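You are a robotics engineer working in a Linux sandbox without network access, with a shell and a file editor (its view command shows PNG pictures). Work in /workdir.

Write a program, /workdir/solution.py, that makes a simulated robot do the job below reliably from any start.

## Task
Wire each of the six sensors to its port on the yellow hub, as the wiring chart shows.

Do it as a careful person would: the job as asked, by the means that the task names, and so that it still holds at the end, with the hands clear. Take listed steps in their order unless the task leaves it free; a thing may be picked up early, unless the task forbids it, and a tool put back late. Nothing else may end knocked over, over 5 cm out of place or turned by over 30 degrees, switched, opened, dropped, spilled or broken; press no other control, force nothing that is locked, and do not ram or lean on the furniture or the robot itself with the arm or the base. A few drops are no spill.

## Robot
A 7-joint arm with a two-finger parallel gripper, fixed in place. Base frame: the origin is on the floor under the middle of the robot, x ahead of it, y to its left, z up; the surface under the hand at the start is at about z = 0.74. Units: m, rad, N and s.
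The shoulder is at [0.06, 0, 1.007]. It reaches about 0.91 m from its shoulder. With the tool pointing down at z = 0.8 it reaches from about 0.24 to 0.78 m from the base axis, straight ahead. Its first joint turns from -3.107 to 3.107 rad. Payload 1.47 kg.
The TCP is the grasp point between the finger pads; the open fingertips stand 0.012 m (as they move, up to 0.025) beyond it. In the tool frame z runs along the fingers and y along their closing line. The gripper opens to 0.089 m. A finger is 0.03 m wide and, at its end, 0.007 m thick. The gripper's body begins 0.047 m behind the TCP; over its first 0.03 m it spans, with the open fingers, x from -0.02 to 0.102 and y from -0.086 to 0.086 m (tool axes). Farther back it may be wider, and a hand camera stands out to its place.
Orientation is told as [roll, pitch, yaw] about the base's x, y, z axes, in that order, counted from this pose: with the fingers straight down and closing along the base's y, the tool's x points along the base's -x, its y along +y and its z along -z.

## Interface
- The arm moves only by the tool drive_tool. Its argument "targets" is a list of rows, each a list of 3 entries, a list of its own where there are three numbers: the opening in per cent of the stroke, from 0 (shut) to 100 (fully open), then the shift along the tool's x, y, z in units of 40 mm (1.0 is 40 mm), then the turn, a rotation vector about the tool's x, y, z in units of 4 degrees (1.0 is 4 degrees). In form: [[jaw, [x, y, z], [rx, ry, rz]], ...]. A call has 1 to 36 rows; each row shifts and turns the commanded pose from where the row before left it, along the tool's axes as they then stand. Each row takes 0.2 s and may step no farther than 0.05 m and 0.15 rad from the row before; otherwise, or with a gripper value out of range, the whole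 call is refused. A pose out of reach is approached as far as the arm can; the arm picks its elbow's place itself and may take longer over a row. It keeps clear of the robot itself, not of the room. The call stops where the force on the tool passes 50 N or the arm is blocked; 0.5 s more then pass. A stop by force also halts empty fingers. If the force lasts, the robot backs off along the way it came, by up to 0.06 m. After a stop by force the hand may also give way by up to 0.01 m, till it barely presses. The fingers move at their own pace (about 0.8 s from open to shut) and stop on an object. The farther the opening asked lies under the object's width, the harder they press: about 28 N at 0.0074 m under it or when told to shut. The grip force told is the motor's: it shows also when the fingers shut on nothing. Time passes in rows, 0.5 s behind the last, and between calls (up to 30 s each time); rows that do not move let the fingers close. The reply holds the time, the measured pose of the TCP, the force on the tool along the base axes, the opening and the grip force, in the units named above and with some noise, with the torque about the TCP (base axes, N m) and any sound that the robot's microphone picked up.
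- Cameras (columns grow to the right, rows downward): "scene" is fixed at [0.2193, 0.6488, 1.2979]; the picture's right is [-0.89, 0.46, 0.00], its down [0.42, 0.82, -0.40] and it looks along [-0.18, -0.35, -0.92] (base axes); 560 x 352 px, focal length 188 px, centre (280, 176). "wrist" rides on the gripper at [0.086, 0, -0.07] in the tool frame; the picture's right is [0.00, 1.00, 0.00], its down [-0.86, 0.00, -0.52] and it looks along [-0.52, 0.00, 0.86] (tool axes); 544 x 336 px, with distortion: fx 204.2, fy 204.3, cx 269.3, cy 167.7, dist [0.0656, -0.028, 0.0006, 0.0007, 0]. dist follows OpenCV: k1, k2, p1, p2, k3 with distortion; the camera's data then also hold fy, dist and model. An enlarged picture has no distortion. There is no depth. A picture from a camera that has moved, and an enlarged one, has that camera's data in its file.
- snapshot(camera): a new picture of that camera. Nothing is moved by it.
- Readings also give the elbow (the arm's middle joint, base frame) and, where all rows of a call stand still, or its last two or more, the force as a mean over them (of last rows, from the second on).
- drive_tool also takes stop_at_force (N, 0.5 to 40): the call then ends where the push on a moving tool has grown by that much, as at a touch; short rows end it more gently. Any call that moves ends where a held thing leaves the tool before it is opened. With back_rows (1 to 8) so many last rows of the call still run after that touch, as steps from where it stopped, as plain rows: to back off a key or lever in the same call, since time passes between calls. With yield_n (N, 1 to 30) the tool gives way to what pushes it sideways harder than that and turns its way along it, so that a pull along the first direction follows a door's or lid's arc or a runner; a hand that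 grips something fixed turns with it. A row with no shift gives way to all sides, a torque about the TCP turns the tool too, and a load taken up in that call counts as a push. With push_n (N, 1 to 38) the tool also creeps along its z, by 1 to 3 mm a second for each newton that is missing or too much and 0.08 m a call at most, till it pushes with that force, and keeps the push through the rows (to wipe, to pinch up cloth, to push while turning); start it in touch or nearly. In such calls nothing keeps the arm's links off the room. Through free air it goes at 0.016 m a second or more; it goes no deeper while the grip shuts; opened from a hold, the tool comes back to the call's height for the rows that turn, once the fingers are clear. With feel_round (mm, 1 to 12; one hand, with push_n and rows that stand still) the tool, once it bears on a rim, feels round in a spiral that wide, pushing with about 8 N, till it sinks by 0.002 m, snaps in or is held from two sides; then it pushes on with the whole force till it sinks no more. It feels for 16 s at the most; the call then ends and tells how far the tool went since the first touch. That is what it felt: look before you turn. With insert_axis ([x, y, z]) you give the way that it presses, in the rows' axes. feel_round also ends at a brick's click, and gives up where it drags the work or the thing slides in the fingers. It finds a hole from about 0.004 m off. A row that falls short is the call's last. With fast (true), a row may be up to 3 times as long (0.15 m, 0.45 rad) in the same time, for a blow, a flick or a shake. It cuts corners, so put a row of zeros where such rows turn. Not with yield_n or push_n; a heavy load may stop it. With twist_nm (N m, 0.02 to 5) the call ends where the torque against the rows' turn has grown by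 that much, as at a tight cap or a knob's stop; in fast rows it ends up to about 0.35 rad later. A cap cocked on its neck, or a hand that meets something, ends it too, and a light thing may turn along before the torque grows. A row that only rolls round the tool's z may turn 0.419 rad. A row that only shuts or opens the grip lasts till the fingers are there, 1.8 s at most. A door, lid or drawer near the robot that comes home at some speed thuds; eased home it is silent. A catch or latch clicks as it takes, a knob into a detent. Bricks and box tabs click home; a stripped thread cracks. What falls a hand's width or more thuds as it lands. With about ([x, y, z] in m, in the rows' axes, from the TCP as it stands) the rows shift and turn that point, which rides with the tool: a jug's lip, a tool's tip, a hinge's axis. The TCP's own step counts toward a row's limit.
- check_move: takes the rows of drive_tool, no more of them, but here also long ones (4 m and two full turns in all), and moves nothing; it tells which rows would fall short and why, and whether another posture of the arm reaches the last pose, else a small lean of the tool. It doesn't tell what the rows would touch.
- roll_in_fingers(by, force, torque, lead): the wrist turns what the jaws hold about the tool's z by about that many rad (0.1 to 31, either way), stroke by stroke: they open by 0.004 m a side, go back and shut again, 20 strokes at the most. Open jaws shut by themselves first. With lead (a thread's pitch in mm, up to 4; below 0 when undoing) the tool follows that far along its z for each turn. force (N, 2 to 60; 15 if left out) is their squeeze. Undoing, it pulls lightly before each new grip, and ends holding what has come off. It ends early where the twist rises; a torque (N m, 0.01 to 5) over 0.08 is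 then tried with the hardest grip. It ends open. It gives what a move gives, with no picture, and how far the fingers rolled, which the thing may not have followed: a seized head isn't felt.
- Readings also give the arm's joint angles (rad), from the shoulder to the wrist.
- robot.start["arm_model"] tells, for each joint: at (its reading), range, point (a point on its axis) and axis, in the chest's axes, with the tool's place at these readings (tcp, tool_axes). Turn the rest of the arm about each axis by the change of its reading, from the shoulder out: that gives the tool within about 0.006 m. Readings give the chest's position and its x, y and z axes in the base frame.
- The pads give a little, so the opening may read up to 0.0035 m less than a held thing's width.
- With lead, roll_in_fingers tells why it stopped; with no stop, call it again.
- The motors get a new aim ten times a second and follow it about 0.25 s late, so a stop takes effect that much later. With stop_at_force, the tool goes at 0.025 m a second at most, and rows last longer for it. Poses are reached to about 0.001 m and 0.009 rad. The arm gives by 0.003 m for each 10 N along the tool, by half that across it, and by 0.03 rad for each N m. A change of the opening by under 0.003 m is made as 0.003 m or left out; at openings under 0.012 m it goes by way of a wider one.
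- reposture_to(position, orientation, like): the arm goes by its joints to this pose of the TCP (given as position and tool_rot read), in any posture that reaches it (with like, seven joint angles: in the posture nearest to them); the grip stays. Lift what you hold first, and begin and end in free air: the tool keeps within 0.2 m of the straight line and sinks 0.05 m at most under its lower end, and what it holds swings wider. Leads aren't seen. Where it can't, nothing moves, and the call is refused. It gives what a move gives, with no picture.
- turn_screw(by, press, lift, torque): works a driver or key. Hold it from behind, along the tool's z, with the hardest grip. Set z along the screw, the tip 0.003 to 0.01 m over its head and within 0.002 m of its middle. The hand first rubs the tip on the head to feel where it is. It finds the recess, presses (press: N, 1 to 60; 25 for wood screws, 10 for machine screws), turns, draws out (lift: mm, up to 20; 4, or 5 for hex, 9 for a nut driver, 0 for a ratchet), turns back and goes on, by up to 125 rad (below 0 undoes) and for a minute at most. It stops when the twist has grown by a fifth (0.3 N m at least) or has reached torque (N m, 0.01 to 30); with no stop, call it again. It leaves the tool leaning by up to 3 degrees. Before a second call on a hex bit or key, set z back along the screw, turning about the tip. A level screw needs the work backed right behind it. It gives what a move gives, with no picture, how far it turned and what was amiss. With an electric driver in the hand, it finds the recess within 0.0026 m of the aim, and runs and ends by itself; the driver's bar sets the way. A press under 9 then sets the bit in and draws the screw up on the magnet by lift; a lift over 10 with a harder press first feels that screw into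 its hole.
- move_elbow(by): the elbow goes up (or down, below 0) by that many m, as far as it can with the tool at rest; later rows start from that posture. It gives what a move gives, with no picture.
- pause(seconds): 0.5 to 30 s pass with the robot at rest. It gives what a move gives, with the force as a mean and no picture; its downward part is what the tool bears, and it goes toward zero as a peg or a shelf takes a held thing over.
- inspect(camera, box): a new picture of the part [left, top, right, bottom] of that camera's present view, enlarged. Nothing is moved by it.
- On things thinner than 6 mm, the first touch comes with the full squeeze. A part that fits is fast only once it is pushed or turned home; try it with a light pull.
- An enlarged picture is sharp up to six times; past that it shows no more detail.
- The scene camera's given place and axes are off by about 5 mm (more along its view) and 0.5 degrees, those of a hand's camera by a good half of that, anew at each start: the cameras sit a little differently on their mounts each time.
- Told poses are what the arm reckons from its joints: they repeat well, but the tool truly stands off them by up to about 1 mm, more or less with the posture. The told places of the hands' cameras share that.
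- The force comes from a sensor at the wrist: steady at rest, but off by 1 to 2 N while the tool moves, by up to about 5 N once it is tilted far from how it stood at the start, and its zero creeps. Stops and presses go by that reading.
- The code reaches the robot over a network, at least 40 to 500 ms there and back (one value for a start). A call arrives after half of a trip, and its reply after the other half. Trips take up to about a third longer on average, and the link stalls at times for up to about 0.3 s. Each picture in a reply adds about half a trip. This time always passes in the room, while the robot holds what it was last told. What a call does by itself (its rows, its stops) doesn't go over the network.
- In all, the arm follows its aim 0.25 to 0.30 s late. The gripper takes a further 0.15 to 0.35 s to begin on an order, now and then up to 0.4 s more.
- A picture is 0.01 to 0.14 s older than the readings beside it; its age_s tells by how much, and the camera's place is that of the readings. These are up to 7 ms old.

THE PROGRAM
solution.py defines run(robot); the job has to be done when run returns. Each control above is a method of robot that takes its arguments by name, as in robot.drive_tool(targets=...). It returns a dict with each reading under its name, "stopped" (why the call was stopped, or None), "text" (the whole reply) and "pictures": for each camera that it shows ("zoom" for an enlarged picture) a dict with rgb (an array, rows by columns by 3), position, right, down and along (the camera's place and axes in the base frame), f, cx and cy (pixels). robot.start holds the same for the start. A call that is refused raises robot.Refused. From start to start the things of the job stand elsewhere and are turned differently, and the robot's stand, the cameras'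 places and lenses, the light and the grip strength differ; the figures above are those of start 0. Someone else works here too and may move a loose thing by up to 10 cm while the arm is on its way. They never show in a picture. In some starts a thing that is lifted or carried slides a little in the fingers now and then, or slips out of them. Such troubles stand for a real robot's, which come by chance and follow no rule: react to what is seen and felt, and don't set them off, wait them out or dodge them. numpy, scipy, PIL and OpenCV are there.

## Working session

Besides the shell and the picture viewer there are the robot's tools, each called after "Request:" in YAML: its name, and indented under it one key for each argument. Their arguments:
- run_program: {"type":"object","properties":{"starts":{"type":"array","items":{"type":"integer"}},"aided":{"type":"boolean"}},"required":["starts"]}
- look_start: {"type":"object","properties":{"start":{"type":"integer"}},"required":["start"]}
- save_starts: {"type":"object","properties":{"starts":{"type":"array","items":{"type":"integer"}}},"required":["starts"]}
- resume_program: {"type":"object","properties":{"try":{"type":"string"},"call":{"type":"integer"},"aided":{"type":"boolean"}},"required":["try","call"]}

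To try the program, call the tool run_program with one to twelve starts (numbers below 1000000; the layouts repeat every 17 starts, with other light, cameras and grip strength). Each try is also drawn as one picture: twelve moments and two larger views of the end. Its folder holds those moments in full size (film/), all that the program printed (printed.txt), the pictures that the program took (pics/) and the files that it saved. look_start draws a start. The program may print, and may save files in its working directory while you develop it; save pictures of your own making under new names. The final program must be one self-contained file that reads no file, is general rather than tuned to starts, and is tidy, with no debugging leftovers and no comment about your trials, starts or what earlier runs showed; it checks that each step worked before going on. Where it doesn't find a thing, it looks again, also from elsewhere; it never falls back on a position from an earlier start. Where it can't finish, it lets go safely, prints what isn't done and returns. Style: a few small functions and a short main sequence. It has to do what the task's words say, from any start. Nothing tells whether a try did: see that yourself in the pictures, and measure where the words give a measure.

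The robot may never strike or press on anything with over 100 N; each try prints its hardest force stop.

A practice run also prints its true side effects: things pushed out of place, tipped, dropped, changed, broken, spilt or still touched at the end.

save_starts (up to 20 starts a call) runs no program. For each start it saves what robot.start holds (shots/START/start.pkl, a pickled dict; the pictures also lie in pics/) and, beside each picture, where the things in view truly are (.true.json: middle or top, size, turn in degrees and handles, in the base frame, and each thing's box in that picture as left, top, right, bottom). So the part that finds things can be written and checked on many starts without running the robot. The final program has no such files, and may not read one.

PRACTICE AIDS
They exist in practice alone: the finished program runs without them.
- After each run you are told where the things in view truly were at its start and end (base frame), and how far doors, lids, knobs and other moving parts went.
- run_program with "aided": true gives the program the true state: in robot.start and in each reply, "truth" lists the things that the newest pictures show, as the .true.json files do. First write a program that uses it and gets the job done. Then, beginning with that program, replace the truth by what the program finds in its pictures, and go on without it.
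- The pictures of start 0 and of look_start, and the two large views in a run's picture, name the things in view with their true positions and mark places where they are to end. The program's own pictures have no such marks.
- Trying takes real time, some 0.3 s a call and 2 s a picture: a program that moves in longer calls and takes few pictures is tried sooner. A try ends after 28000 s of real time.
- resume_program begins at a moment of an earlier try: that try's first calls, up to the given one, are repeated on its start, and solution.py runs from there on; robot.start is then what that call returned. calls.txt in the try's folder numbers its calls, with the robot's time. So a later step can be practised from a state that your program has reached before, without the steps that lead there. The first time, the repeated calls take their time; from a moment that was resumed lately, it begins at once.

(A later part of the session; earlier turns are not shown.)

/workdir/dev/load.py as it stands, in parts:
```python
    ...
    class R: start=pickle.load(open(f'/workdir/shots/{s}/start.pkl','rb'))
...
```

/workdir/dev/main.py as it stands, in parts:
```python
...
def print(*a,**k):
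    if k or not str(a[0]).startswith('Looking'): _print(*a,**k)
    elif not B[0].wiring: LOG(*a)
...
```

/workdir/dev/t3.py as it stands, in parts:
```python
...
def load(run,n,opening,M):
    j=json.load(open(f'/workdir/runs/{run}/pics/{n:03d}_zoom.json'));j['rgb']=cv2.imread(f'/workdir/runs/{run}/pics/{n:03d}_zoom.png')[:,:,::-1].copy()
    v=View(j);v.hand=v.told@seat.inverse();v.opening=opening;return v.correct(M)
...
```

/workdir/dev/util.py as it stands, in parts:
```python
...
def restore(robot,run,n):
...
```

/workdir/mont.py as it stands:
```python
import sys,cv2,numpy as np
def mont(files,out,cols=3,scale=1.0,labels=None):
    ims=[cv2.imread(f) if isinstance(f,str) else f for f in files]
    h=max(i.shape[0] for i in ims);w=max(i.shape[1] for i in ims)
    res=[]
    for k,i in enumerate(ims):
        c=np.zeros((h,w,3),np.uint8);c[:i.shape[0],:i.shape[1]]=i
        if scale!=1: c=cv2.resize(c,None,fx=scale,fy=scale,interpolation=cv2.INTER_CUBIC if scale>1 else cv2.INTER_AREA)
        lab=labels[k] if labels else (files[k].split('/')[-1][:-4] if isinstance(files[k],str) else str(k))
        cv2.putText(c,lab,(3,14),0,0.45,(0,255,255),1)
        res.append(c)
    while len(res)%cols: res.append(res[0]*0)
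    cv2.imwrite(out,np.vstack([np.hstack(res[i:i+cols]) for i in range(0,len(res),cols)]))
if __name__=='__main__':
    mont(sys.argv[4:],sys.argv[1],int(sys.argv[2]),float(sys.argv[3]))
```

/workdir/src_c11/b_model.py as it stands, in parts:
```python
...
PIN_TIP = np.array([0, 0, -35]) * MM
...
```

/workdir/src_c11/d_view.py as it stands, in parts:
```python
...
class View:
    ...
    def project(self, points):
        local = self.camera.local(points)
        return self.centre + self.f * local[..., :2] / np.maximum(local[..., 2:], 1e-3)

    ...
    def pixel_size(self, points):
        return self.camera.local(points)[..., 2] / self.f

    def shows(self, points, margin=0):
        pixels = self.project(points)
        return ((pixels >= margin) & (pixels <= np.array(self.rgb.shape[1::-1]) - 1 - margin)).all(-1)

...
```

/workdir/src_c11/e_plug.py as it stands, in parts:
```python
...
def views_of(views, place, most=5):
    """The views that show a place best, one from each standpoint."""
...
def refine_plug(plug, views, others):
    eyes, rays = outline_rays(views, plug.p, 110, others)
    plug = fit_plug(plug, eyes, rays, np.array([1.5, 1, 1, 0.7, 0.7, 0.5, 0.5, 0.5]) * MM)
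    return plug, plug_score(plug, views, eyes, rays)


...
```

```bash
cd /workdir; cat dev/util.py; cat dev/t69.py; ls runs/037_start57/st19* runs/037_start56/st29*; ls runs/037_start57/film; cat src/b_model.py
```

```text
import pickle, time, os
np.set_printoptions(precision=4,suppress=True,linewidth=170)
P=lambda q:(q.p,q.R)
def pack(v): return (dict(rgb=v.rgb,f=v.f,cx=v.centre[0],cy=v.centre[1],position=v.told.p,right=v.told.R[:,0],down=v.told.R[:,1],along=v.told.R[:,2]),P(v.told_hand),v.opening)
def fmt(p): return '%s z%s x%s'%((p.p*1e3).round(1),p.R[:,2].round(2),p.R[:,0].round(2))
class Counted:
    def __init__(s,robot,n=0,start=None): s.r=robot;s.n=n;s.start=start or robot.start;s.t=0;s.Refused=robot.Refused
    def __getattr__(s,k):
        f=getattr(s.r,k)
        def g(**kw):
            s.n+=1;r=f(**kw);s.t=r.get('t',s.t)
            if r.get('stopped') or 'heard' in r['text']: LOG('   call',s.n,(r.get('stopped') or '')[:40],[l for l in r['text'].split('\n') if 'heard' in l],np.round(r['ft_force'],1),'open %.4f'%r['opening'])
            if k in('drive_tool','move_elbow','reposture_to'):
                with open('moves.txt','a') as o: print(s.n,k[:5],len(kw.get('targets',())),'%.1f'%s.t,np.round(r['position'],3),np.round(r['joint angles'],2),np.round(r['ft_force'],0),'|'.join(l[:160] for l in r['text'].split('\n') if not l.startswith(('t:','position','tool_rot','ft_','moment','opening','grip_','joint','elbow','chest'))),file=o)
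            return r
        return g
def LOG(*a):
    with open('log.txt','a') as f: print(*a,file=f)
def save(bench,scene=None):
    d=dict(start=bench.robot.start,frame=P(bench.arm.frame),mount=P(bench.eyes.mount),white=bench.white,wiring=bench.wiring,seated={k:P(v) for k,v in bench.seated.items()},t=bench.robot.t,jaw=bench.arm.jaw,tried=bench.tried,colours=bench.colours)
    if scene is not None:
        d.update(views=[pack(v) for v in scene.views],plugs=[P(p) for p in scene.plugs],leads=[(l.colour,[scene.plugs.index(p) for p in l.plugs],l.cord,l.clarity) for l in scene.leads])
        cv2.imwrite('sk%04d.png'%bench.robot.n,sketch(scene.leads,scene.plugs))
    pickle.dump(d,open('st%04d.pkl'%bench.robot.n,'wb'))
def restore(robot,run,n):
    d=pickle.load(open('/workdir/runs/%s/st%04d.pkl'%(run,n),'rb'))
    bench=Bench(Counted(robot,n,d['start']) if robot else type('R',(),dict(start=d['start'])))
    bench.arm.frame,bench.eyes.mount,bench.white,bench.wiring=Pose(*d['frame']),Pose(*d['mount']),d['white'],d['wiring']
    bench.seated={k:Pose(*v) for k,v in d['seated'].items()}
    if robot: bench.arm.note(robot.start)
    bench.arm.jaw=d['jaw'];scene=None;bench.tried=d.get('tried',[])
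    if 'views' in d:
        plugs=[next((q for q in bench.seated.values() if norm(q.p-p[0])<1e-9),Pose(*p)) for p in d['plugs']]
        scene=Scene([View(p,Pose(*h),o).placed(bench.arm.frame,bench.eyes.mount) for p,h,o in d['views']],plugs,[Lead(c,[plugs[i] for i in I],cord,cl) for c,I,cord,cl in d['leads']])
    bench.colours=d.get('colours') or {k:next((l.colour for l in scene.leads if v in l.plugs),0) for k,v in bench.seated.items()}
    return bench,scene
def draw(view,plugs=(),cords=(),scale=1.0,pts=None):
    im=cv2.resize(view.rgb[:,:,::-1],None,fx=scale,fy=scale,interpolation=cv2.INTER_CUBIC)
    F=lambda P:np.round(((view.project(P)+.5)*scale-.5)*16).astype(np.int32)
    for k,p in enumerate(plugs):
        if not view.shows(p.p,-200): continue
        for part in PARTS: cv2.polylines(im,[cv2.convexHull(F(p(plug_skin((part,),0.001))))],True,(0,255,0),1,cv2.LINE_AA,4)
    for c in cords: cv2.polylines(im,[F(c)],False,(255,255,0),1,cv2.LINE_AA,4)
    if pts is not None:
        for q in F(pts): cv2.circle(im,tuple(q.tolist()),16,(255,0,255),-1,cv2.LINE_AA,4)
    return im
PAL=[(0,220,255),(255,255,255),(0,0,0),(0,200,0),(0,0,220),(200,0,160)]
def sketch(leads,plugs,w=960,h=580):
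    im=np.full((h,w,3),(150,120,100),np.uint8)
    F=lambda Q:np.c_[w/2-Q[:,1]*1000,300-Q[:,0]*1000].round().astype(np.int32)
    for lo,hi in BLOCKS[[3,0,1,2,4]]:
        a,b=F(np.array([lo,hi]));cv2.rectangle(im,a.tolist(),b.tolist(),(110,110,110) if hi[2]>.01 else (170,170,170),-1)
    for q in F(np.vstack([SOCKETS,HOLES])): cv2.circle(im,q.tolist(),6,(190,190,190),1)
    for p in plugs:
        for part in PARTS[::-1]: cv2.fillConvexPoly(im,cv2.convexHull(F(p(plug_skin((part,),.002)))),(0,130,255) if part is BODY or part is BOOT else (220,220,220))
    seg=sorted(((l.cord[k][2],k,l) for l in leads for k in range(len(l.cord)-1)),key=lambda t:t[0])
    for z,k,l in seg:
        a,b=F(l.cord[k:k+2]);cv2.line(im,a.tolist(),b.tolist(),PAL[l.colour],int(2+z/.025) if l.clarity[k]>.05 else 1)
    return im
SHOTS=[]
def shot(label,im):
    im=np.ascontiguousarray(cv2.resize(im,(480,300),interpolation=cv2.INTER_AREA));cv2.putText(im,label,(3,14),0,0.5,(0,255,255),1);SHOTS.append(im)
    L=SHOTS+[SHOTS[0]*0]*(-len(SHOTS)%4)
    cv2.imwrite('sheet.png',np.vstack([np.hstack(L[i:i+4]) for i in range(0,len(L),4)]))
def scene_shot(bench,label,point=None,zoom=3):
    v=View(bench.robot.start['pictures']['scene']).placed(bench.arm.frame,ORIGIN)
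    c=v.project(bench.arm.pose.p if point is None else point);h=np.array([280,176])/zoom;c=np.clip(c,h,np.array([560,352])-h)
    shot(label,bench.robot.inspect(camera='scene',box=np.r_[c-h,c+h].tolist())['pictures']['zoom']['rgb'][:,:,::-1])
def wrist_shot(bench,label,point,zoom=1.05,plugs=()):
    shot(label,draw(bench.eyes.look_at(point,zoom),plugs))
exec(open('/workdir/dev/load.py').read());_crop=crop;exec(open('/workdir/dev/util.py').read())
rows=[]
for a in sys.argv[1:]:
    run,n=a.split(',');b,sc=restore(None,run,int(n))
    extra=[p for p in sc.plugs if p not in b.seated.values()]
    for p in extra:
        vs=views_of(sc.views,p.p);print(a,fmt(p),'score %.2f'%refine_plug(p,vs,[q for q in sc.plugs if q is not p])[1],'share %.2f'%orange_share(p,vs),any(p in l.plugs for l in sc.leads))
    vs=sorted([v for v in sc.views if v.shows(np.array([0,0,.05]),40)],key=lambda v:norm(v.project(np.array([0,0,.05]))-[272,168]))[:3]
    rows+=[np.hstack([draw(v,extra) for v in vs]),np.hstack([np.dstack([(Orange.of(v).depth>0).astype(np.uint8)*255]*3) for v in vs])]
cv2.imwrite('v/m.png',np.vstack(rows))
runs/037_start56/st2994.pkl
runs/037_start57/st1960.pkl
00_0s.png
01_42s.png
02_155s.png
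03_264s.png
04_415s.png
05_690s.png
06_1083s.png
07_1335s.png
08_1652s.png
09_2033s.png
10_2647s.png
11_3214s.png


# ---------------------------------------------------------------- shapes of the things
# Board frame: on the table under the hub's middle and under the row of sockets;
# x points from the sockets to the parking strip, z up.

TABLE_Z = 0.74
TOP = 46 * MM
STRIP_TOP = 20.5 * MM
PORTS = np.array([[0, y, 46] for y in (92.5, 55.5, 18.5, -18.5, -55.5, -92.5)]) * MM
SENSORS = np.array([[0, y, 46] for y in (275, 215, 155, -155, -215, -275)]) * MM
SOCKETS = np.vstack([PORTS, SENSORS])
HOLES = np.array([[75, side * y, 20.5] for side in (-1, 1) for y in (23, 77, 123, 177, 223, 277)]) * MM
RING_RADIUS, BORE_RADIUS, HOLE_RADIUS = 8.65 * MM, 3.1 * MM, 7.65 * MM
HOLE_DEPTH = 17 * MM
BLOCKS = np.array([[[-50, -115, -9], [20, 115, 46]],
                   [[-45, 128, -9], [20, 302, 46]],
                   [[-45, -302, -9], [20, -128, 46]],
                   [[-70, -315, -9], [30, 315, 5]],
                   [[63, -293, -9], [87, 293, 20.5]]]) * MM
FITTINGS = np.array([[[-80, 128, -9], [-45, 302, 44]],
                     [[-82, -302, -9], [-45, -128, 40]],
                     [[-30, -334, -9], [-10, 334, 6]],
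                     [[65, -312, -9], [85, 312, 6]]]) * MM
TABLE = np.array([[[-2, -2, -1], [2, 2, 0]]], float)
SOLIDS = np.vstack([BLOCKS, FITTINGS, TABLE])
# Room taken by the chart's stand, a second stand and a box.
FURNITURE = np.array([[[275, -240, 0], [500, 240, 500]],
                      [[220, 370, 0], [500, 800, 400]],
                      [[-110, 505, 0], [60, 800, 100]]]) * MM

# Plug frame: where the axes of the body and the boot meet; z away from the pin, x along the boot.
# Each part is (axis, outline as [place along the axis, radius]).
BODY = (2, np.array([[-15, 6.0], [-13, 6.9], [5.3, 6.9], [7.5, 5.9]]) * MM)
BOOT = (0, np.array([[0, 5.95], [11, 5.95], [14.5, 4.95], [17.5, 4.05], [20, 3.0]]) * MM)
COLLAR = (2, np.array([[-26.3, 6.0], [-25.3, 6.9], [-15.7, 6.9], [-15, 6.3]]) * MM)
PIN = (2, np.array([[-35, 1.2], [-33, 2.7], [-26, 2.7]]) * MM)
PARTS = (BODY, BOOT, COLLAR, PIN)
PIN_TIP = np.array([0, 0, -35]) * MM
CAP = np.array([0, 0, 7.5]) * MM
BOOT_END = np.array([20, 0, 0]) * MM
BOOT_WIDTH, BODY_WIDTH = 8 * MM, 13.8 * MM
HOME = -9 * MM
CORD_RADIUS = 2 * MM
CORD_LENGTH = 0.325

# Tool frame.
TIP_Z = 25.3 * MM
PAD_HALF = 15.5 * MM
FULL_OPENING = 0.089
WRIST_CAMERA = np.array([0.086, 0, -0.07])


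def finger_boxes(opening):
    """Plates, backings and knuckles of both fingers, in the tool frame."""
    drop = 13.0 * max(0.0, (opening - 0.025) / 0.064) ** 1.9
    half = opening / MM / 2
    right = np.array([[[-15.5, half, -15], [15.5, half + 7, 25.3]],
                      [[-8.5, half + 7, -15], [8.5, half + 14, 17]],
                      [[-14, half + 2, -48], [14, half + 17, -15]],
                      [[-8, half + 17, -48], [8, half + 33, -27]]]) - [0, 0, drop]
    left = right[:, ::-1] * [0, -1, 0] + right * [1, 0, 1]
    return np.vstack([right, left]) * MM


def hand_boxes(opening):
    """The whole hand with its camera, in the tool frame."""
    link = 57 + opening / MM / 3
    fixed = np.array([[[-8, -link, -65], [8, link, -37]],
                      [[-25, -51, -80], [25, 51, -47]],
                      [[-38, -52, -210], [38, 52, -80]],
                      [[-60, -19, -122], [-30, 19, -78]],
                      [[30, -22, -135], [112, 22, -60]]]) * MM
    return np.vstack([finger_boxes(opening), fixed])
```

```bash
cd /workdir; cat > dev/t72.py <<'E'
exec(open('/workdir/dev/load.py').read());exec(open('/workdir/dev/util.py').read())
rows=[]
for a in sys.argv[1:]:
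    run,n,s=a.split(',');b,sc=restore(None,run,int(n));s=int(s)
    for k,p in sorted(b.seated.items()):
        vs=views_of(sc.views,p.p);q=refine_plug(p,vs,[o for o in b.seated.values() if o is not p])[0]
        print(k,((q.p-p.p)*1e3).round(1),q.R[:,2].round(2),'head %.2f'%np.arctan2(p.R[1,0],p.R[0,0]))
    p=b.seated[s];row=[]
    vs=sorted([v for v in sc.views if v.shows(p.p,40)],key=lambda v:-abs(v.camera.p[1]-p.p[1]))
    for v in (vs[:2]+views_of(sc.views,p.p))[:4]:
        c=v.project(p.p);h=int(.05/v.pixel_size(p.p));im=cv2.getRectSubPix(np.ascontiguousarray(v.rgb[:,:,::-1]),(2*h,2*h),tuple(map(float,c)));row.append(cv2.resize(im,(400,400),interpolation=cv2.INTER_CUBIC))
    rows.append(np.hstack(row))
cv2.imwrite('v/m.png',np.vstack(rows))
E
python dev/t72.py 037_start57,1960,0 037_start56,2994,3
```

```text
0 [ 1.  -0.6  1.6] [ 0.04 -0.03  1.  ] head 2.17
1 [-0.6 -0.2 -0.3] [-0.    0.01  1.  ] head 2.52
2 [-0.1  0.3 -0.5] [0.01 0.01 1.  ] head -2.99
3 [-1.2  0.  -0.4] [-0.03  0.01  1.  ] head 3.01
4 [-0.5  0.  -0.4] [-0.    0.01  1.  ] head -2.85
5 [-0.6  0.1 -0.3] [-0.01 -0.    1.  ] head -3.13
6 [-0.2 -0.1 -0.4] [0.01 0.   1.  ] head -2.50
7 [-0.6 -0.6 -0. ] [-0.02 -0.01  1.  ] head -2.64
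8 [-0.4 -0.5  0.1] [-0.02 -0.01  1.  ] head 3.01
9 [-2.1 -0.8  0.3] [-0.09 -0.02  1.  ] head -3.13
10 [-0.2 -0.   0. ] [0.   0.02 1.  ] head 2.45
11 [-0.   0.3 -0.2] [0.02 0.   1.  ] head -3.13
0 [-1.4  0.2 -0.3] [-0.03  0.02  1.  ] head 2.52
1 [-1.7 -0.6 -0.6] [-0.04 -0.02  1.  ] head 2.73
2 [ 0.5  1.3 -0.3] [0.02 0.06 1.  ] head -2.36
3 [-4.1  2.1 -0.1] [-0.12  0.07  0.99] head 2.45
4 [-1.8  0.1 -0.4] [-0.03  0.01  1.  ] head -2.92
5 [-0.6  1.1 -0.1] [-0.02  0.04  1.  ] head -2.50
6 [-0.3  0.1 -0.7] [ 0.03 -0.01  1.  ] head -2.71
7 [-1.1 -0.  -0. ] [-0.03 -0.01  1.  ] head -2.71
8 [-0.6 -0.  -0.1] [-0.04 -0.    1.  ] head 3.08
9 [-0.6 -0.2 -0.2] [0.   0.02 1.  ] head 2.87
10 [-0.7  0.8 -0.4] [0.   0.03 1.  ] head 2.10
11 [-0.5 -0.2 -0.7] [0.02 0.01 1.  ] head 2.73
```

View /workdir/v/m.png

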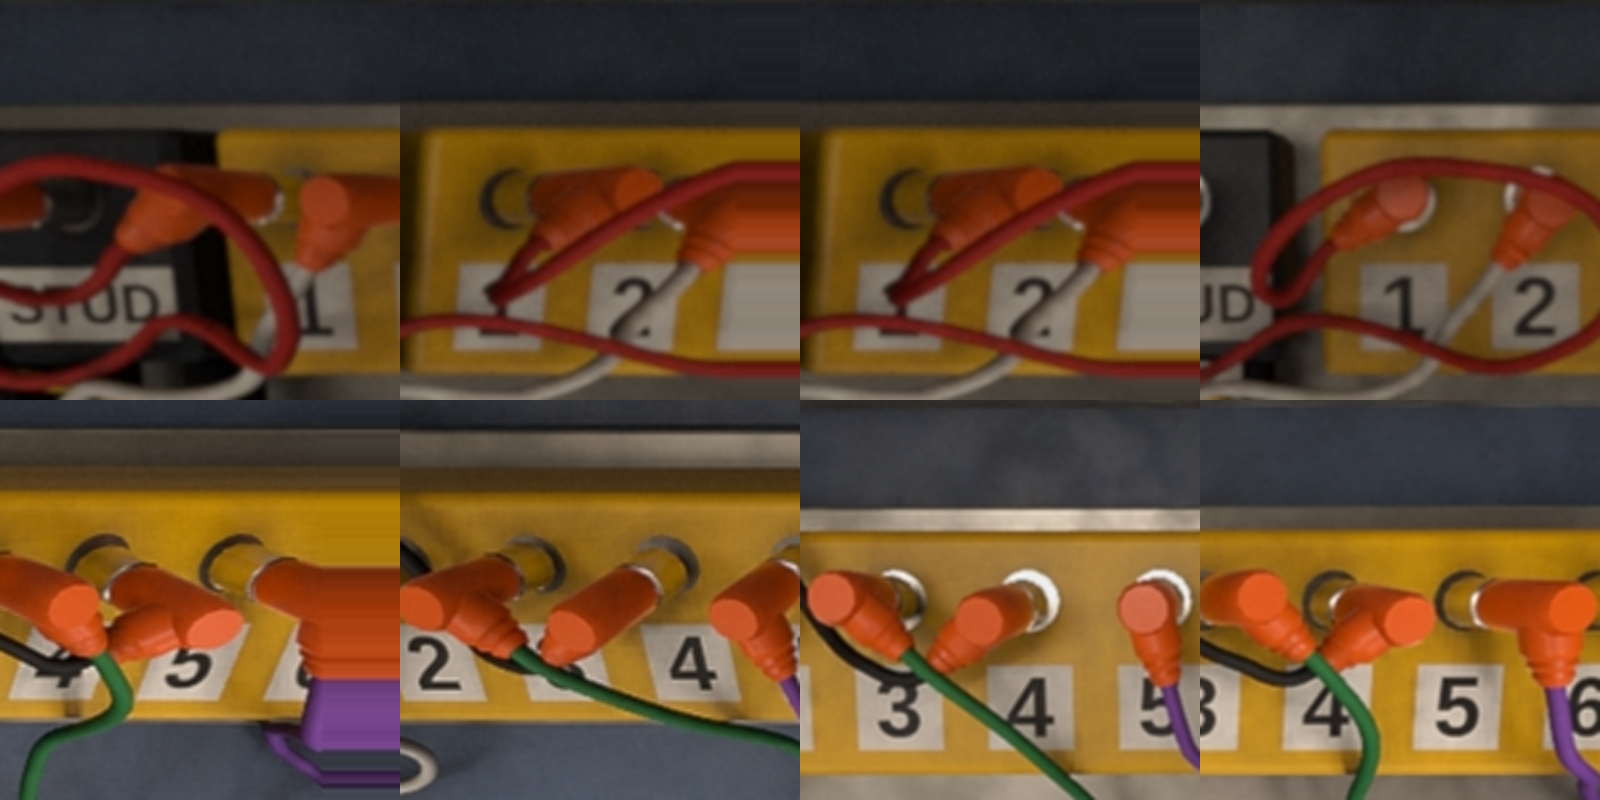

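```bash
cd /workdir; cat > dev/t73.py <<'E'
exec(open('/workdir/dev/load.py').read());exec(open('/workdir/dev/util.py').read())
def meas(b,sc,k):
    p=b.seated[k];vs=views_of(sc.views,p.p)
    if len(vs)<2: return None
    q=refine_plug(p,vs,[o for o in b.seated.values() if o is not p])[0]
    return q,p
if sys.argv[1]=='one':
    run,k=sys.argv[2],int(sys.argv[3])
    for f in sorted(glob.glob('runs/%s/st*.pkl'%run)):
        b,sc=restore(None,run,int(f[-8:-4]))
        if k in b.seated:
            r=meas(b,sc,k)
            if r: q,p=r;print(f[-8:-4],((q.p-p.p)*1e3).round(1),'tip',((q(PIN_TIP)-p(PIN_TIP))*1e3).round(1),'bootup %.2f side %.2f'%(q.R[2,0],q.R[2,1]),'head %.2f'%np.arctan2(p.R[1,0],p.R[0,0]))
else:
    for run in sys.argv[1:]:
        f=sorted(glob.glob('runs/%s/st*.pkl'%run))[-1];b,sc=restore(None,run,int(f[-8:-4]));o=[]
        for k in sorted(b.seated):
            q,p=meas(b,sc,k);o.append(((q.p-p.p)[2]*1e3,q.R[2,0],q.R[2,1]))
        o=np.array(o);print(run,'dz',o[:,0].round(1),'tilt',np.hypot(o[:,1],o[:,2]).round(2))
E
python dev/t73.py one 037_start57 0 & python dev/t73.py $(cd runs; ls -d 037*) > /tmp/o; wait; cat /tmp/o
```

```text
1291 [ 0.   0.2 -0.1] tip [-0.7 -0.8 -0.1] bootup 0.02 side 0.03 head 3.01
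1336 [-0.9  1.5  1. ] tip [-0.9 -0.9  1.1] bootup -0.05 side 0.04 head 2.24
1422 [ 0.  -1.3  0.9] tip [-0.6  1.   0.9] bootup 0.06 side -0.03 head 2.24
1488 [ 0.1 -1.2  1. ] tip [0.3 0.7 1. ] bootup 0.04 side -0.04 head 2.24
1559 [ 0.1 -1.2  0.8] tip [-0.3 -0.1  0.8] bootup 0.03 side -0.01 head 2.31
1621 [ 0.2 -1.2  1. ] tip [0.1 1.  1.1] bootup 0.05 side -0.04 head 2.24
1660 [ 0.3 -1.4  1.7] tip [-0.2 -1.3  1.7] bootup 0.01 side 0.01 head 2.24
1960 [ 1.  -0.6  1.6] tip [-0.4  0.3  1.6] bootup 0.04 side 0.02 head 2.17
037_start51 dz [-0.1 -0.6 -0.5 -0.5 -0.  -0.  -0.2  0.4  0.2 -0.3 -0.  -0.3] tilt [0.01 0.01 0.   0.02 0.04 0.   0.03 0.04 0.01 0.03 0.01 0.02]
037_start52 dz [-0.5 -0.6 -0.5 -0.8 -0.4 -0.6 -0.1  0.2 -0.3  0.5  0.5  0.5] tilt [0.02 0.02 0.02 0.01 0.03 0.01 0.02 0.01 0.01 0.02 0.03 0.03]
037_start53 dz [-0.6 -0.4 -0.4 -0.4 -0.2 -0.1 -1.2 -0.9 -0.7  0.3  0.4  0.4] tilt [0.   0.03 0.03 0.02 0.01 0.02 0.04 0.02 0.04 0.07 0.05 0.04]
037_start54 dz [-0.2 -0.6 -0.6 -0.7 -0.6 -0.3 -0.2  0.   0.1 -0.2 -0.3 -0.6] tilt [0.03 0.02 0.01 0.01 0.01 0.03 0.03 0.01 0.02 0.02 0.01 0.03]
037_start55 dz [-0.8 -0.9 -0.6 -0.8 -0.4 -0.3 -0.4 -0.4 -0.6 -0.1 -0.4 -0.7] tilt [0.05 0.06 0.02 0.01 0.03 0.03 0.01 0.07 0.06 0.08 0.04 0.01]
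037_start56 dz [-0.3 -0.6 -0.3 -0.1 -0.4 -0.1 -0.7 -0.  -0.1 -0.2 -0.4 -0.7] tilt [0.04 0.04 0.07 0.14 0.03 0.05 0.03 0.03 0.04 0.02 0.03 0.02]
037_start57 dz [ 1.6 -0.3 -0.5 -0.4 -0.4 -0.3 -0.4 -0.   0.1  0.3  0.  -0.2] tilt [0.05 0.01 0.02 0.03 0.01 0.01 0.01 0.02 0.02 0.09 0.02 0.02]
037_start58 dz [-0.6 -0.6 -0.6 -0.5 -0.7 -0.5 -0.6 -0.2 -0.3 -0.4  0.  -0.5] tilt [0.03 0.   0.02 0.04 0.03 0.01 0.04 0.04 0.04 0.05 0.04 0.05]
037_start59 dz [-0.1 -0.  -0.2 -0.  -0.   0.1 -0.4 -0.2 -0.2 -0.2 -0.1  0. ] tilt [0.01 0.05 0.04 0.04 0.02 0.06 0.01 0.02 0.04 0.02 0.01 0.02]
037_start60 dz [-0.1 -0.2 -0.5 -0.3 -0.3 -0.3 -0.3 -0.   0.3 -0.  -0.2 -0.3] tilt [0.03 0.03 0.01 0.01 0.05 0.01 0.02 0.03 0.04 0.02 0.03 0.03]
037_start61 dz [ 0.3 -0.3 -0.3  0.  -0.4 -0.3  0.5  1.   0.5 -0.6 -1.1 -1.6] tilt [0.02 0.03 0.02 0.05 0.02 0.01 0.03 0.07 0.06 0.02 0.02 0.04]
037_start62 dz [-0.4 -0.5 -0.2  0.1 -0.1 -0.  -0.3 -0.1 -0.4  0.2  0.2 -0.1] tilt [0.02 0.03 0.01 0.07 0.02 0.02 0.01 0.02 0.02 0.04 0.03 0.01]
```

```bash
cd /workdir; cat dev/m2.py; ls runs/037_start51 | grep "^d1[4-9]\|^d2[0-6]" | tr '\n' ' '; python dev/m2.py 3 540 037_start51:d1481_last 037_start51:d148?_fail 037_start51:d1696_last 037_start51:d2103_last 037_start51:d2280_last 037_start51:d2497_last; for c in 1475 1690 2097 2274; do awk -v a=$c '/^== call/{p=($3==a)} p' runs/037_start51/log.txt; done
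```

```text
import sys,cv2,numpy as np,glob
# m2.py cols width run:callprefix[_kind] ...
cols,w=int(sys.argv[1]),int(sys.argv[2]);h=w*352//560;ims=[]
for a in sys.argv[3:]:
    r,k=a.split(':');fs=sorted(glob.glob('/workdir/runs/%s/%s*'%(r,k)))
    for f in fs:
        im=cv2.resize(cv2.imread(f),(w,h),interpolation=cv2.INTER_AREA);cv2.putText(im,r[4:]+' '+f.split('/')[-1][:-4],(3,12),0,.42,(0,255,255),1);ims.append(im)
ims+=[ims[0]*0]*(-len(ims)%cols)
cv2.imwrite('/workdir/v/m.png',np.vstack([np.hstack(ims[i:i+cols]) for i in range(0,len(ims),cols)]))
d1400_held.jpg d1402_held.jpg d1443_take.jpg d1481_last.jpg d1482_fail.jpg d1483_fail.jpg d1549_take.jpg d1588_last.jpg d1589_fail.jpg d1590_fail.jpg d1657_take.jpg d1696_last.jpg d1697_fail.jpg d1698_fail.jpg d1765_take.jpg d1803_take.jpg d1841_last.jpg d1842_fail.jpg d1843_fail.jpg d1910_last.jpg d1911_fail.jpg d1912_fail.jpg d1979_last.jpg d1980_fail.jpg d1981_fail.jpg d2051_take.jpg d2056_held.jpg d2058_held.jpg d2103_last.jpg d2104_fail.jpg d2105_fail.jpg d2172_last.jpg d2173_fail.jpg d2174_fail.jpg d2241_take.jpg d2280_last.jpg d2281_fail.jpg d2282_fail.jpg d2350_take.jpg d2355_ran.jpg d2389_take.jpg d2428_last.jpg d2429_fail.jpg d2430_fail.jpg d2497_last.jpg d2498_fail.jpg d2499_fail.jpg d2567_take.jpg d2606_take.jpg d2644_take.jpg d2683_take.jpg d2688_ran.jpg == call 1475 t=2502 real 3752 seated [0, 1, 2, 3, 4, 6, 7, 10, 11] views 18 plugs 12 p2:0.77 g2:0.77 r2:0.66 b2:0.70 w2:0.64 y2:0.61
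 step straighten (8, 0) 2.3
 take black plug w8 roll 1.52 cost 0.8 at [-209, 285, 40] z [ 0.14  0.57 -0.81]
  colours [-0.7 -0.5  1.3 -0.7 -0.4 -0.7]
 SETBACK 1481 the fingers did not close on the thing at [-210, 286, 40] F [ 2.5 -0.9 -0.2] open 0.0
== call 1690 t=2779 real 4049 seated [0, 1, 2, 3, 4, 6, 7, 10, 11] views 18 plugs 12 p2:0.83 g2:0.77 r2:0.70 b2:0.66 y2:0.62 w2:0.57
 step straighten (8, 0) 4.9
 take black plug w8 roll 1.52 cost 0.9 at [-209, 283, 41] z [ 0.16  0.68 -0.72]
  colours [-0.7 -0.4  1.4 -0.7 -0.5 -0.7]
 SETBACK 1696 the fingers did not close on the thing at [-211, 283, 40] F [ 2.1 -0.6  2.3] open 0.0
== call 2097 t=3313 real 4592 seated [0, 1, 2, 3, 4, 6, 7, 10, 11] views 18 plugs 12 p2:0.81 g2:0.76 b2:0.75 r2:0.69 y2:0.64 w2:0.60
 step straighten (8, 0) 2.2
 take black plug w8 roll 1.56 cost 0.7 at [-149, 293, 39] z [ 0.3   0.49 -0.82]
  colours [-0.7 -0.6  1.3 -0.7 -0.5 -0.7]
 SETBACK 2103 the fingers did not close on the thing at [-150, 293, 41] F [ 2.6 -0.7  1.1] open 0.0
== call 2274 t=3528 real 4798 seated [0, 1, 2, 3, 4, 6, 7, 10, 11] views 18 plugs 12 p2:0.81 g2:0.77 r2:0.72 b2:0.67 y2:0.64 w2:0.58
 step straighten (8, 0) 2.7
 take black plug w8 roll 1.60 cost 0.7 at [-187, 306, 40] z [ 0.14  0.52 -0.84]
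  colours [-0.7 -0.6  1.3 -0.7 -0.5 -0.7]
 SETBACK 2280 the fingers did not close on the thing at [-189, 306, 41] F [ 2.4 -0.1  2.3] open 0.0
```

View /workdir/v/m.png

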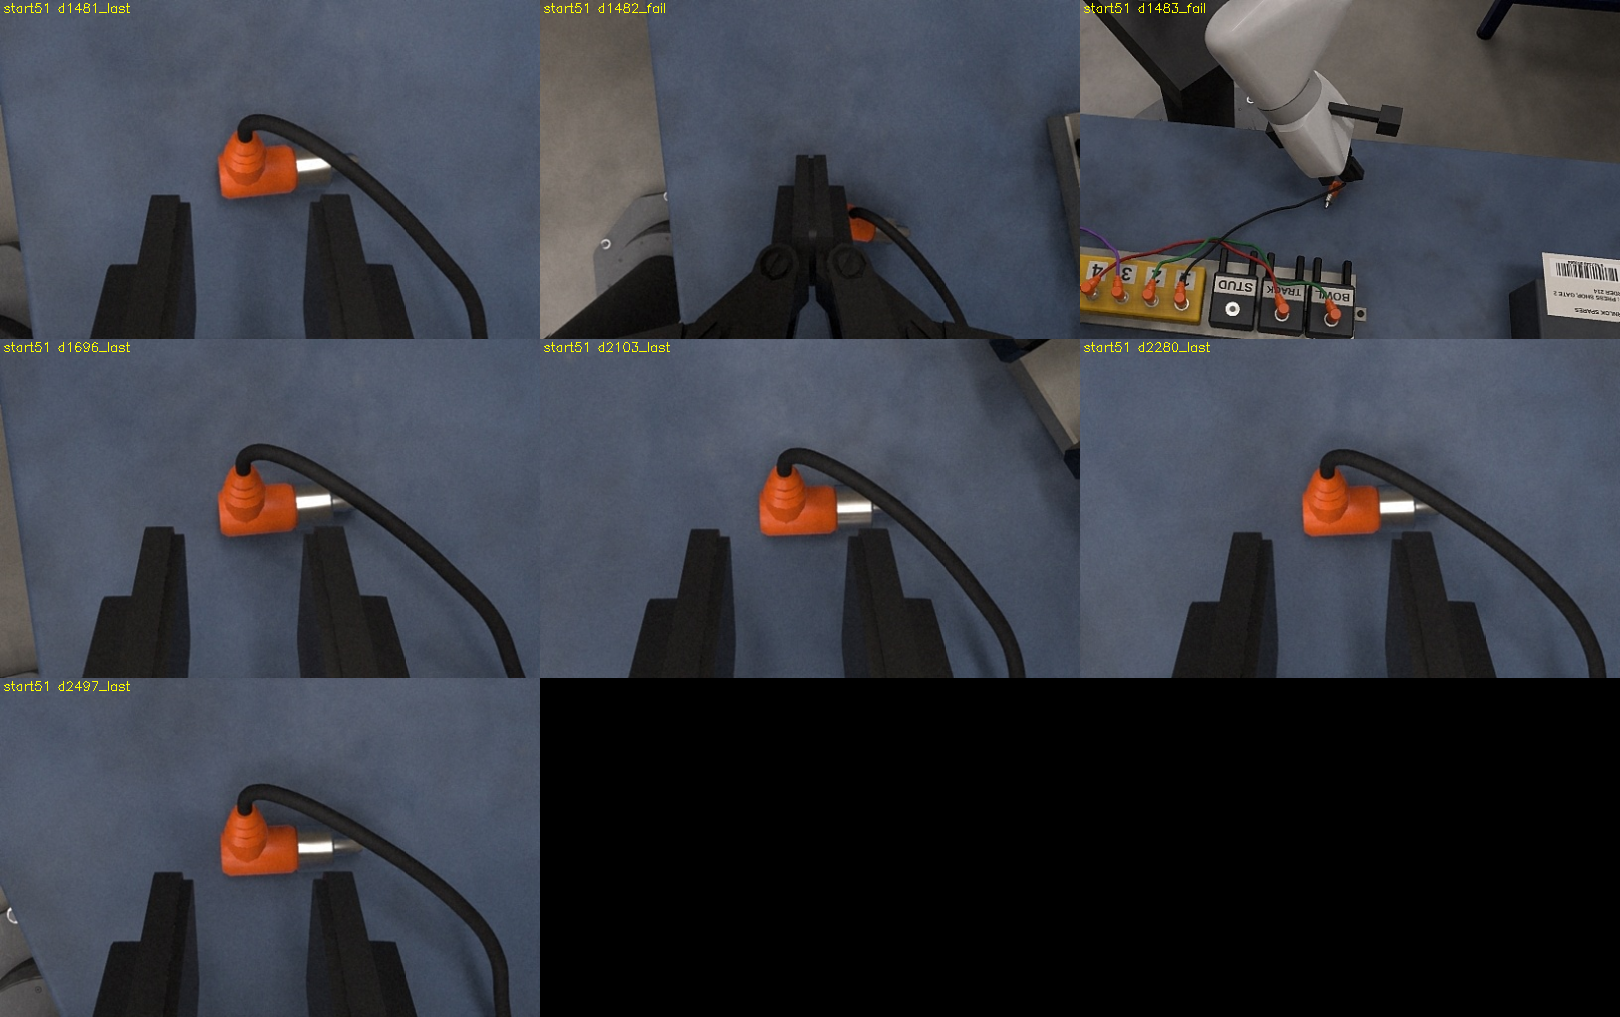

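```bash
cd /workdir; sed -n 1,215p src/h_plan.py
```

```text
# ---------------------------------------------------------------- choosing grasps

PLUG_BALLS = np.array([[0, 0, 1, 7], [0, 0, -6, 7], [0, 0, -13, 7], [0, 0, -20, 7], [0, 0, -28, 3], [0, 0, -32.5, 3],
                       [9, 0, 0, 4.5], [13, 0, 0, 4.5], [17, 0, 0, 4]]) * MM
ROOM = np.vstack([BLOCKS, FITTINGS, TABLE - [0, 0, 4 * MM], FURNITURE])
BOOT_HOLD = PAD_HALF + 8.1 * MM


def plug_balls(plug):
    return np.c_[plug(PLUG_BALLS[:, :3]), PLUG_BALLS[:, 3]]


def box_outline(boxes):
    """Points on the edges and faces of boxes, closer together on small ones."""
    points = []
    for low, high in boxes:
        counts = np.clip(np.ceil((high - low) / (16 * MM)).astype(int) + 1, 2, 4)
        cells = grid(*[np.linspace(0, 1, count) for count in counts])
        points.append(low + cells[((cells == 0) | (cells == 1)).sum(1) >= 2] * (high - low))
    return np.vstack(points)


def room_clearance(places, turns, opening):
    """How far the hand stays from the fixed things at each of some poses."""
    points = (places[:, None] + box_outline(hand_boxes(opening)) @ turns.transpose(0, 2, 1)).astype(np.float32)
    near = [box for box in ROOM if (box[0] < points.max((0, 1)) + 0.01).all() and (box[1] > points.min((0, 1)) - 0.01).all()]
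    return box_distance(points, np.array(near, np.float32)).min(1)


def touched(places, turns, boxes, balls):
    """For each pose of the hand and each ball, how much the ball is in the way of some boxes on the hand (0 to 1)."""
    local = ((balls[None, :, :3] - places[:, None]) @ turns).astype(np.float32)
    return np.clip((balls[:, 3] + 1.5 * MM - box_distance(local, boxes.astype(np.float32))) / (3 * MM), 0, 1)


class Scene:
    """The plugs and leads that a round of views shows."""

    def __init__(self, views, plugs, leads):
        self.views, self.plugs, self.leads = views, plugs, leads

    def without(self, lead, kept=None):
        """The scene as it is once a lead has been taken up, but for one plug that may be kept."""
        plugs = [plug for plug in self.plugs if plug is kept or plug not in lead.plugs]
        return Scene(self.views, plugs, [other for other in self.leads if other is not lead])

    def obstacles(self, near, reach, without=None, skipped=()):
        """Balls for the plugs and cords round a place, with a weight that tells how bad it is to touch each."""
        balls = [np.c_[plug_balls(plug), np.full(len(PLUG_BALLS), 2.0)] for plug in self.plugs if plug is not without]
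        for lead in self.leads:
            sure = lead.sure > 0.1
            sure[list(skipped) if lead is without else []] = False
            balls.append(np.c_[lead.cord[sure], np.tile([CORD_RADIUS, 0.35], (sure.sum(), 1))])
        balls = np.vstack(balls + [np.zeros((0, 5))])
        return balls[norm(balls[:, :3] - near) < reach]


class Grasp:
    """A pose and an opening from which the fingers close on a plug, or on the cord at one of its points."""

    def __init__(self, cost, hand, opening, width, plug=None, index=None):
        self.cost, self.hand, self.opening, self.width, self.plug, self.index = cost, hand, opening, width, plug, index


NO_GRASP = Grasp(np.inf, None, 0, 0)


def best_hand(arm, hands, costs, opening, balls, foreign, sweep):
    """The cheapest of some poses of the hand that is in reach and free, with its cost.

    With a sweep, which is how far the hand is to turn afterwards, it may take hold either way round."""
    if not hands:
        return np.inf, None
    if sweep is not None:
        hands = hands + [Pose(hand.p, hand.R * [-1, -1, 1]) for hand in hands]
    places, turns = np.array([hand.p for hand in hands]), np.array([hand.R for hand in hands])
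    if sweep is not None:
        rolls = wrap(bearing(arm.outward(places)) - bearing(turns[:, :, 0]))
        costs = np.tile(costs, 2) + 0.03 * np.abs(rolls) + np.clip(np.abs(rolls - sweep) - 2.6, 0, 1.5)
    lean = np.arccos(np.clip(-turns[:, 2, 2], -1, 1))
    costs = np.where(lean < 0.8, costs + 1.2 * lean ** 2, np.inf)
    free = np.isfinite(costs)
    if free.any():
        costs[free] = np.where(room_clearance(places[free], turns[free], opening) > 1.5 * MM, costs[free], np.inf)
    free = np.nonzero(np.isfinite(costs))[0]
    jaws = np.array([[[-PAD_HALF, -opening / 2, -45 * MM], [PAD_HALF, opening / 2, TIP_Z]]])
    costs[free] += touched(places[free], turns[free], hand_boxes(opening), balls) @ balls[:, 4]
    costs[free] += touched(places[free], turns[free], jaws, foreign) @ foreign[:, 4]
    for k in np.argsort(costs)[:len(free)]:
        if costs[k] < 6 and arm.reaches(hands[k], hands[k].moved(-0.06 * hands[k].R[:, 2])):
            return costs[k], hands[k]
    return np.inf, None


def hand_on(thing, roll, pitch, held_at):
    """The hand turned against a thing from the straight hold, so that the thing's origin is at a place in the tool frame."""
    R = thing.R @ turn(EX * roll) @ DOWN @ turn(EY * pitch)
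    return Pose(thing.p - R @ held_at, R)


def lowest_point(hand, opening):
    return hand.p[2] + (finger_boxes(opening) * hand.R[2]).min(1).sum(1).min()


def stood(hand, opening, floor, cord):
    """The hand drawn back along its fingers till these stand neither in the floor nor in a piece of cord."""
    x, y, z = np.abs(hand.local(cord)).T
    under = (x < PAD_HALF + MM) & (np.abs(y - opening / 2 - 3.5 * MM) < 5 * MM)
    back = max((floor - lowest_point(hand, opening)) / max(-hand.R[2, 2], 0.5), (TIP_Z + MM - z[under]).max(initial=0))
    return hand.moved(-back * hand.R[:, 2])


def depth_of(hand, point):
    """How far a point lies behind the fingertips, in mm."""
    return (TIP_Z - hand.local(point)[2]) / MM


class Site:
    """What lies round a plug: its floor, its own cord by the boot, the obstacles, and those that must not come between the jaws.

    The sweep is None for a plug that is to be put in; one that is only to be moved may have its cord pressed flat."""

    def __init__(self, scene, lead, plug, sweep):
        bottom = plug(PLUG_SKIN)[:, 2].min()
        self.floor = max(bottom, -2 * MM) if bottom < 2 * MM else 0.0
        cord = lead.cord[:11] if plug is lead.plugs[0] else lead.cord[:-12:-1]
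        low = self.floor + CORD_RADIUS
        self.sweep, self.cord = sweep, np.clip(cord, [-1, -1, low], [1, 1, 1 if sweep is None else low])
        self.hook = angle_between(plug.R[:, 0], cord[10] - cord[6])
        self.balls = scene.obstacles(plug.p, 0.17, plug)
        own = cdist(self.balls[:, :3], cord).min(1) < 0.1 * MM
        self.balls[own, 4] = 0.08
        self.foreign = self.balls[~own]

    def best_hand(self, arm, hands, costs, opening):
        return best_hand(arm, hands, np.array(costs), opening, self.balls, self.foreign, self.sweep)


def boot_grasp(arm, site, plug, opening):
    from_above, level = np.arctan2(-plug.R[2, 1], plug.R[2, 2]), np.arcsin(plug.R[2, 0])
    hands, costs, pitches = [], [], np.r_[np.linspace(-0.45, 0.45, 7), 0.54, level - [0.04, 0.12, 0.2]]
    for lean, pitch, depth in grid([0, -0.15, 0.15, -0.35, 0.35, -0.6, 0.6], pitches[np.abs(pitches) < 0.55], [8, 5.5, 4]):
        roll = wrap(from_above + lean)
        if abs(roll) < (1.85 if site.sweep is None else 1.95):
            hand = hand_on(plug, roll, pitch, [BOOT_HOLD, 0, TIP_Z - (depth - 12 * np.sin(pitch)) * MM])
            hands.append(stood(hand, opening, site.floor, site.cord))
            shallow = max(0, 6.5 - depth_of(hands[-1], plug(EX * 12 * MM)))
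            costs.append(0.3 + 1.2 * pitch ** 2 + 0.17 * shallow ** 2 + max(0, abs(roll) - 1.6))
    return Grasp(*site.best_hand(arm, hands, costs, opening), opening, BOOT_WIDTH, plug)


def body_grasp(arm, site, plug, opening):
    choices = grid([0, -0.25, 0.25], np.linspace(-0.45, 0.45, 7), [0, 8, -8], [12, 6]) if plug.R[2, 2] > 0.4 else np.zeros((0, 4))
    hands = [stood(hand_on(plug, roll, pitch, [x * MM, 0, TIP_Z - depth * MM]), opening, site.floor, site.cord)
             for roll, pitch, x, depth in choices]
    shallow = np.array([12 - depth_of(hand, plug.p) for hand in hands])
    costs = choices[:, :3] ** 2 @ [8, 2, 0.003] + 0.002 * shallow ** 3
    return Grasp(*site.best_hand(arm, hands, costs, opening), opening, BODY_WIDTH, plug)


def side_grasp(arm, site, plug, opening):
    """A grasp across the body of a lying plug, good for laying it elsewhere."""
    hands, costs = [], []
    for roll, along, depth in grid([0, -0.3, 0.3], [-24, -18, -10], [7, 4, 11]) if abs(plug.R[2, 2]) < 0.85 else ():
        spot = Pose(plug(EZ * along * MM), axes_from(EZ, plug.R[:, 2]))
        hand = stood(hand_on(spot, roll, 0, EZ * (TIP_Z - depth * MM)), opening, site.floor, site.cord)
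        axis = hand.local(plug(np.outer(np.arange(-26, 6), EZ) * MM))
        gripped = ((np.abs(axis[:, 0]) < PAD_HALF) & (axis[:, 2] < TIP_Z - 2.5 * MM)).sum()
        if gripped > 8 and box_distance(hand.local(plug(PLUG_BALLS[6:, :3])), finger_boxes(BODY_WIDTH)).min() > 4.5 * MM:
            hands.append(hand)
            crossed = (np.abs(hand.local(site.cord)[:, :2]) < [PAD_HALF + 3 * MM, 7 * MM]).all(1).any()
            costs.append(0.05 * max(0, 18 - gripped) + 0.3 * (depth_of(hand, spot.p) < 5) + 2 * crossed)
    return Grasp(*site.best_hand(arm, hands, costs, opening), opening, BODY_WIDTH, plug)


def plug_grasp(arm, site, plug):
    """The best grasp on a plug. To be put in, it is taken by its body if it stands, else by its boot."""
    kinds = [(boot_grasp, 22, 0), (boot_grasp, 15, 0.25), (boot_grasp, 32, 0.15), (body_grasp, 28, 0), (body_grasp, 21, 0.3)]
    if site.sweep is not None:
        kinds = [(side_grasp, 26, 0), (side_grasp, 20, 0.3)] + kinds
    best = NO_GRASP
    for kind, opening, extra in kinds:
        if best.cost > extra + 0.3:
            grasp = kind(arm, site, plug, opening * MM)
            grasp.cost = extra + grasp.cost * (1 if site.sweep is None or kind is side_grasp else 0.5)
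            best = min(best, grasp, key=lambda g: g.cost)
    return best


def cord_grasp(arm, scene, lead, wish):
    """The best pinch on a cord; wish gives a cost for each of its points."""
    best, opening = NO_GRASP, 16 * MM
    wish = wish + 3 * np.clip(0.5 - lead.sure, 0, 1) + 0.3 * np.clip(6 - box_distance(lead.cord, SOLIDS) / MM, 0, 4)
    wish = wish + 8 * np.maximum(lead.cord[:, 2] - 0.08, 0)
    for k in sorted(range(4, len(lead.cord) - 4, 2), key=lambda k: wish[k]):
        along, place = unit(lead.cord[k + 2] - lead.cord[k - 2]), np.maximum(lead.cord[k], [-1, -1, CORD_RADIUS])
        if wish[k] + 0.2 > best.cost or abs(along[2]) > 0.75 or lead.sure[k] < 0.25:
            continue
        hands, costs = [], []
        for roll, pitch, depth in grid([0, -0.3, 0.3], [0, -0.3, 0.3, -0.6, 0.6], [7, 4, 2] + [14] * int(place[2] > 0.07)):
            spot = Pose(place, axes_from(EZ, along))
            hand = hand_on(spot, roll, pitch, [-np.sign(pitch) * 11 * MM * (depth < 5), 0, TIP_Z - depth * MM])
            hands.append(stood(hand, opening, 0, lead.cord[:0]))
            depth = depth_of(hands[-1], place)
            costs.append(wish[k] + along[2] ** 2 + 0.06 * max(0, 5 - depth) ** 2 - 0.01 * depth if depth > 1 else np.inf)
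        balls = scene.obstacles(place, 0.17)
        foreign = scene.obstacles(place, 0.06, lead, range(max(0, k - 5), min(len(lead.cord), k + 6)))
        grasp = Grasp(*best_hand(arm, hands, np.array(costs), opening, balls, foreign, 0), opening, 2 * CORD_RADIUS, index=k)
        best = min(best, grasp, key=lambda g: g.cost)
    return best


# ---------------------------------------------------------------- choosing places
```

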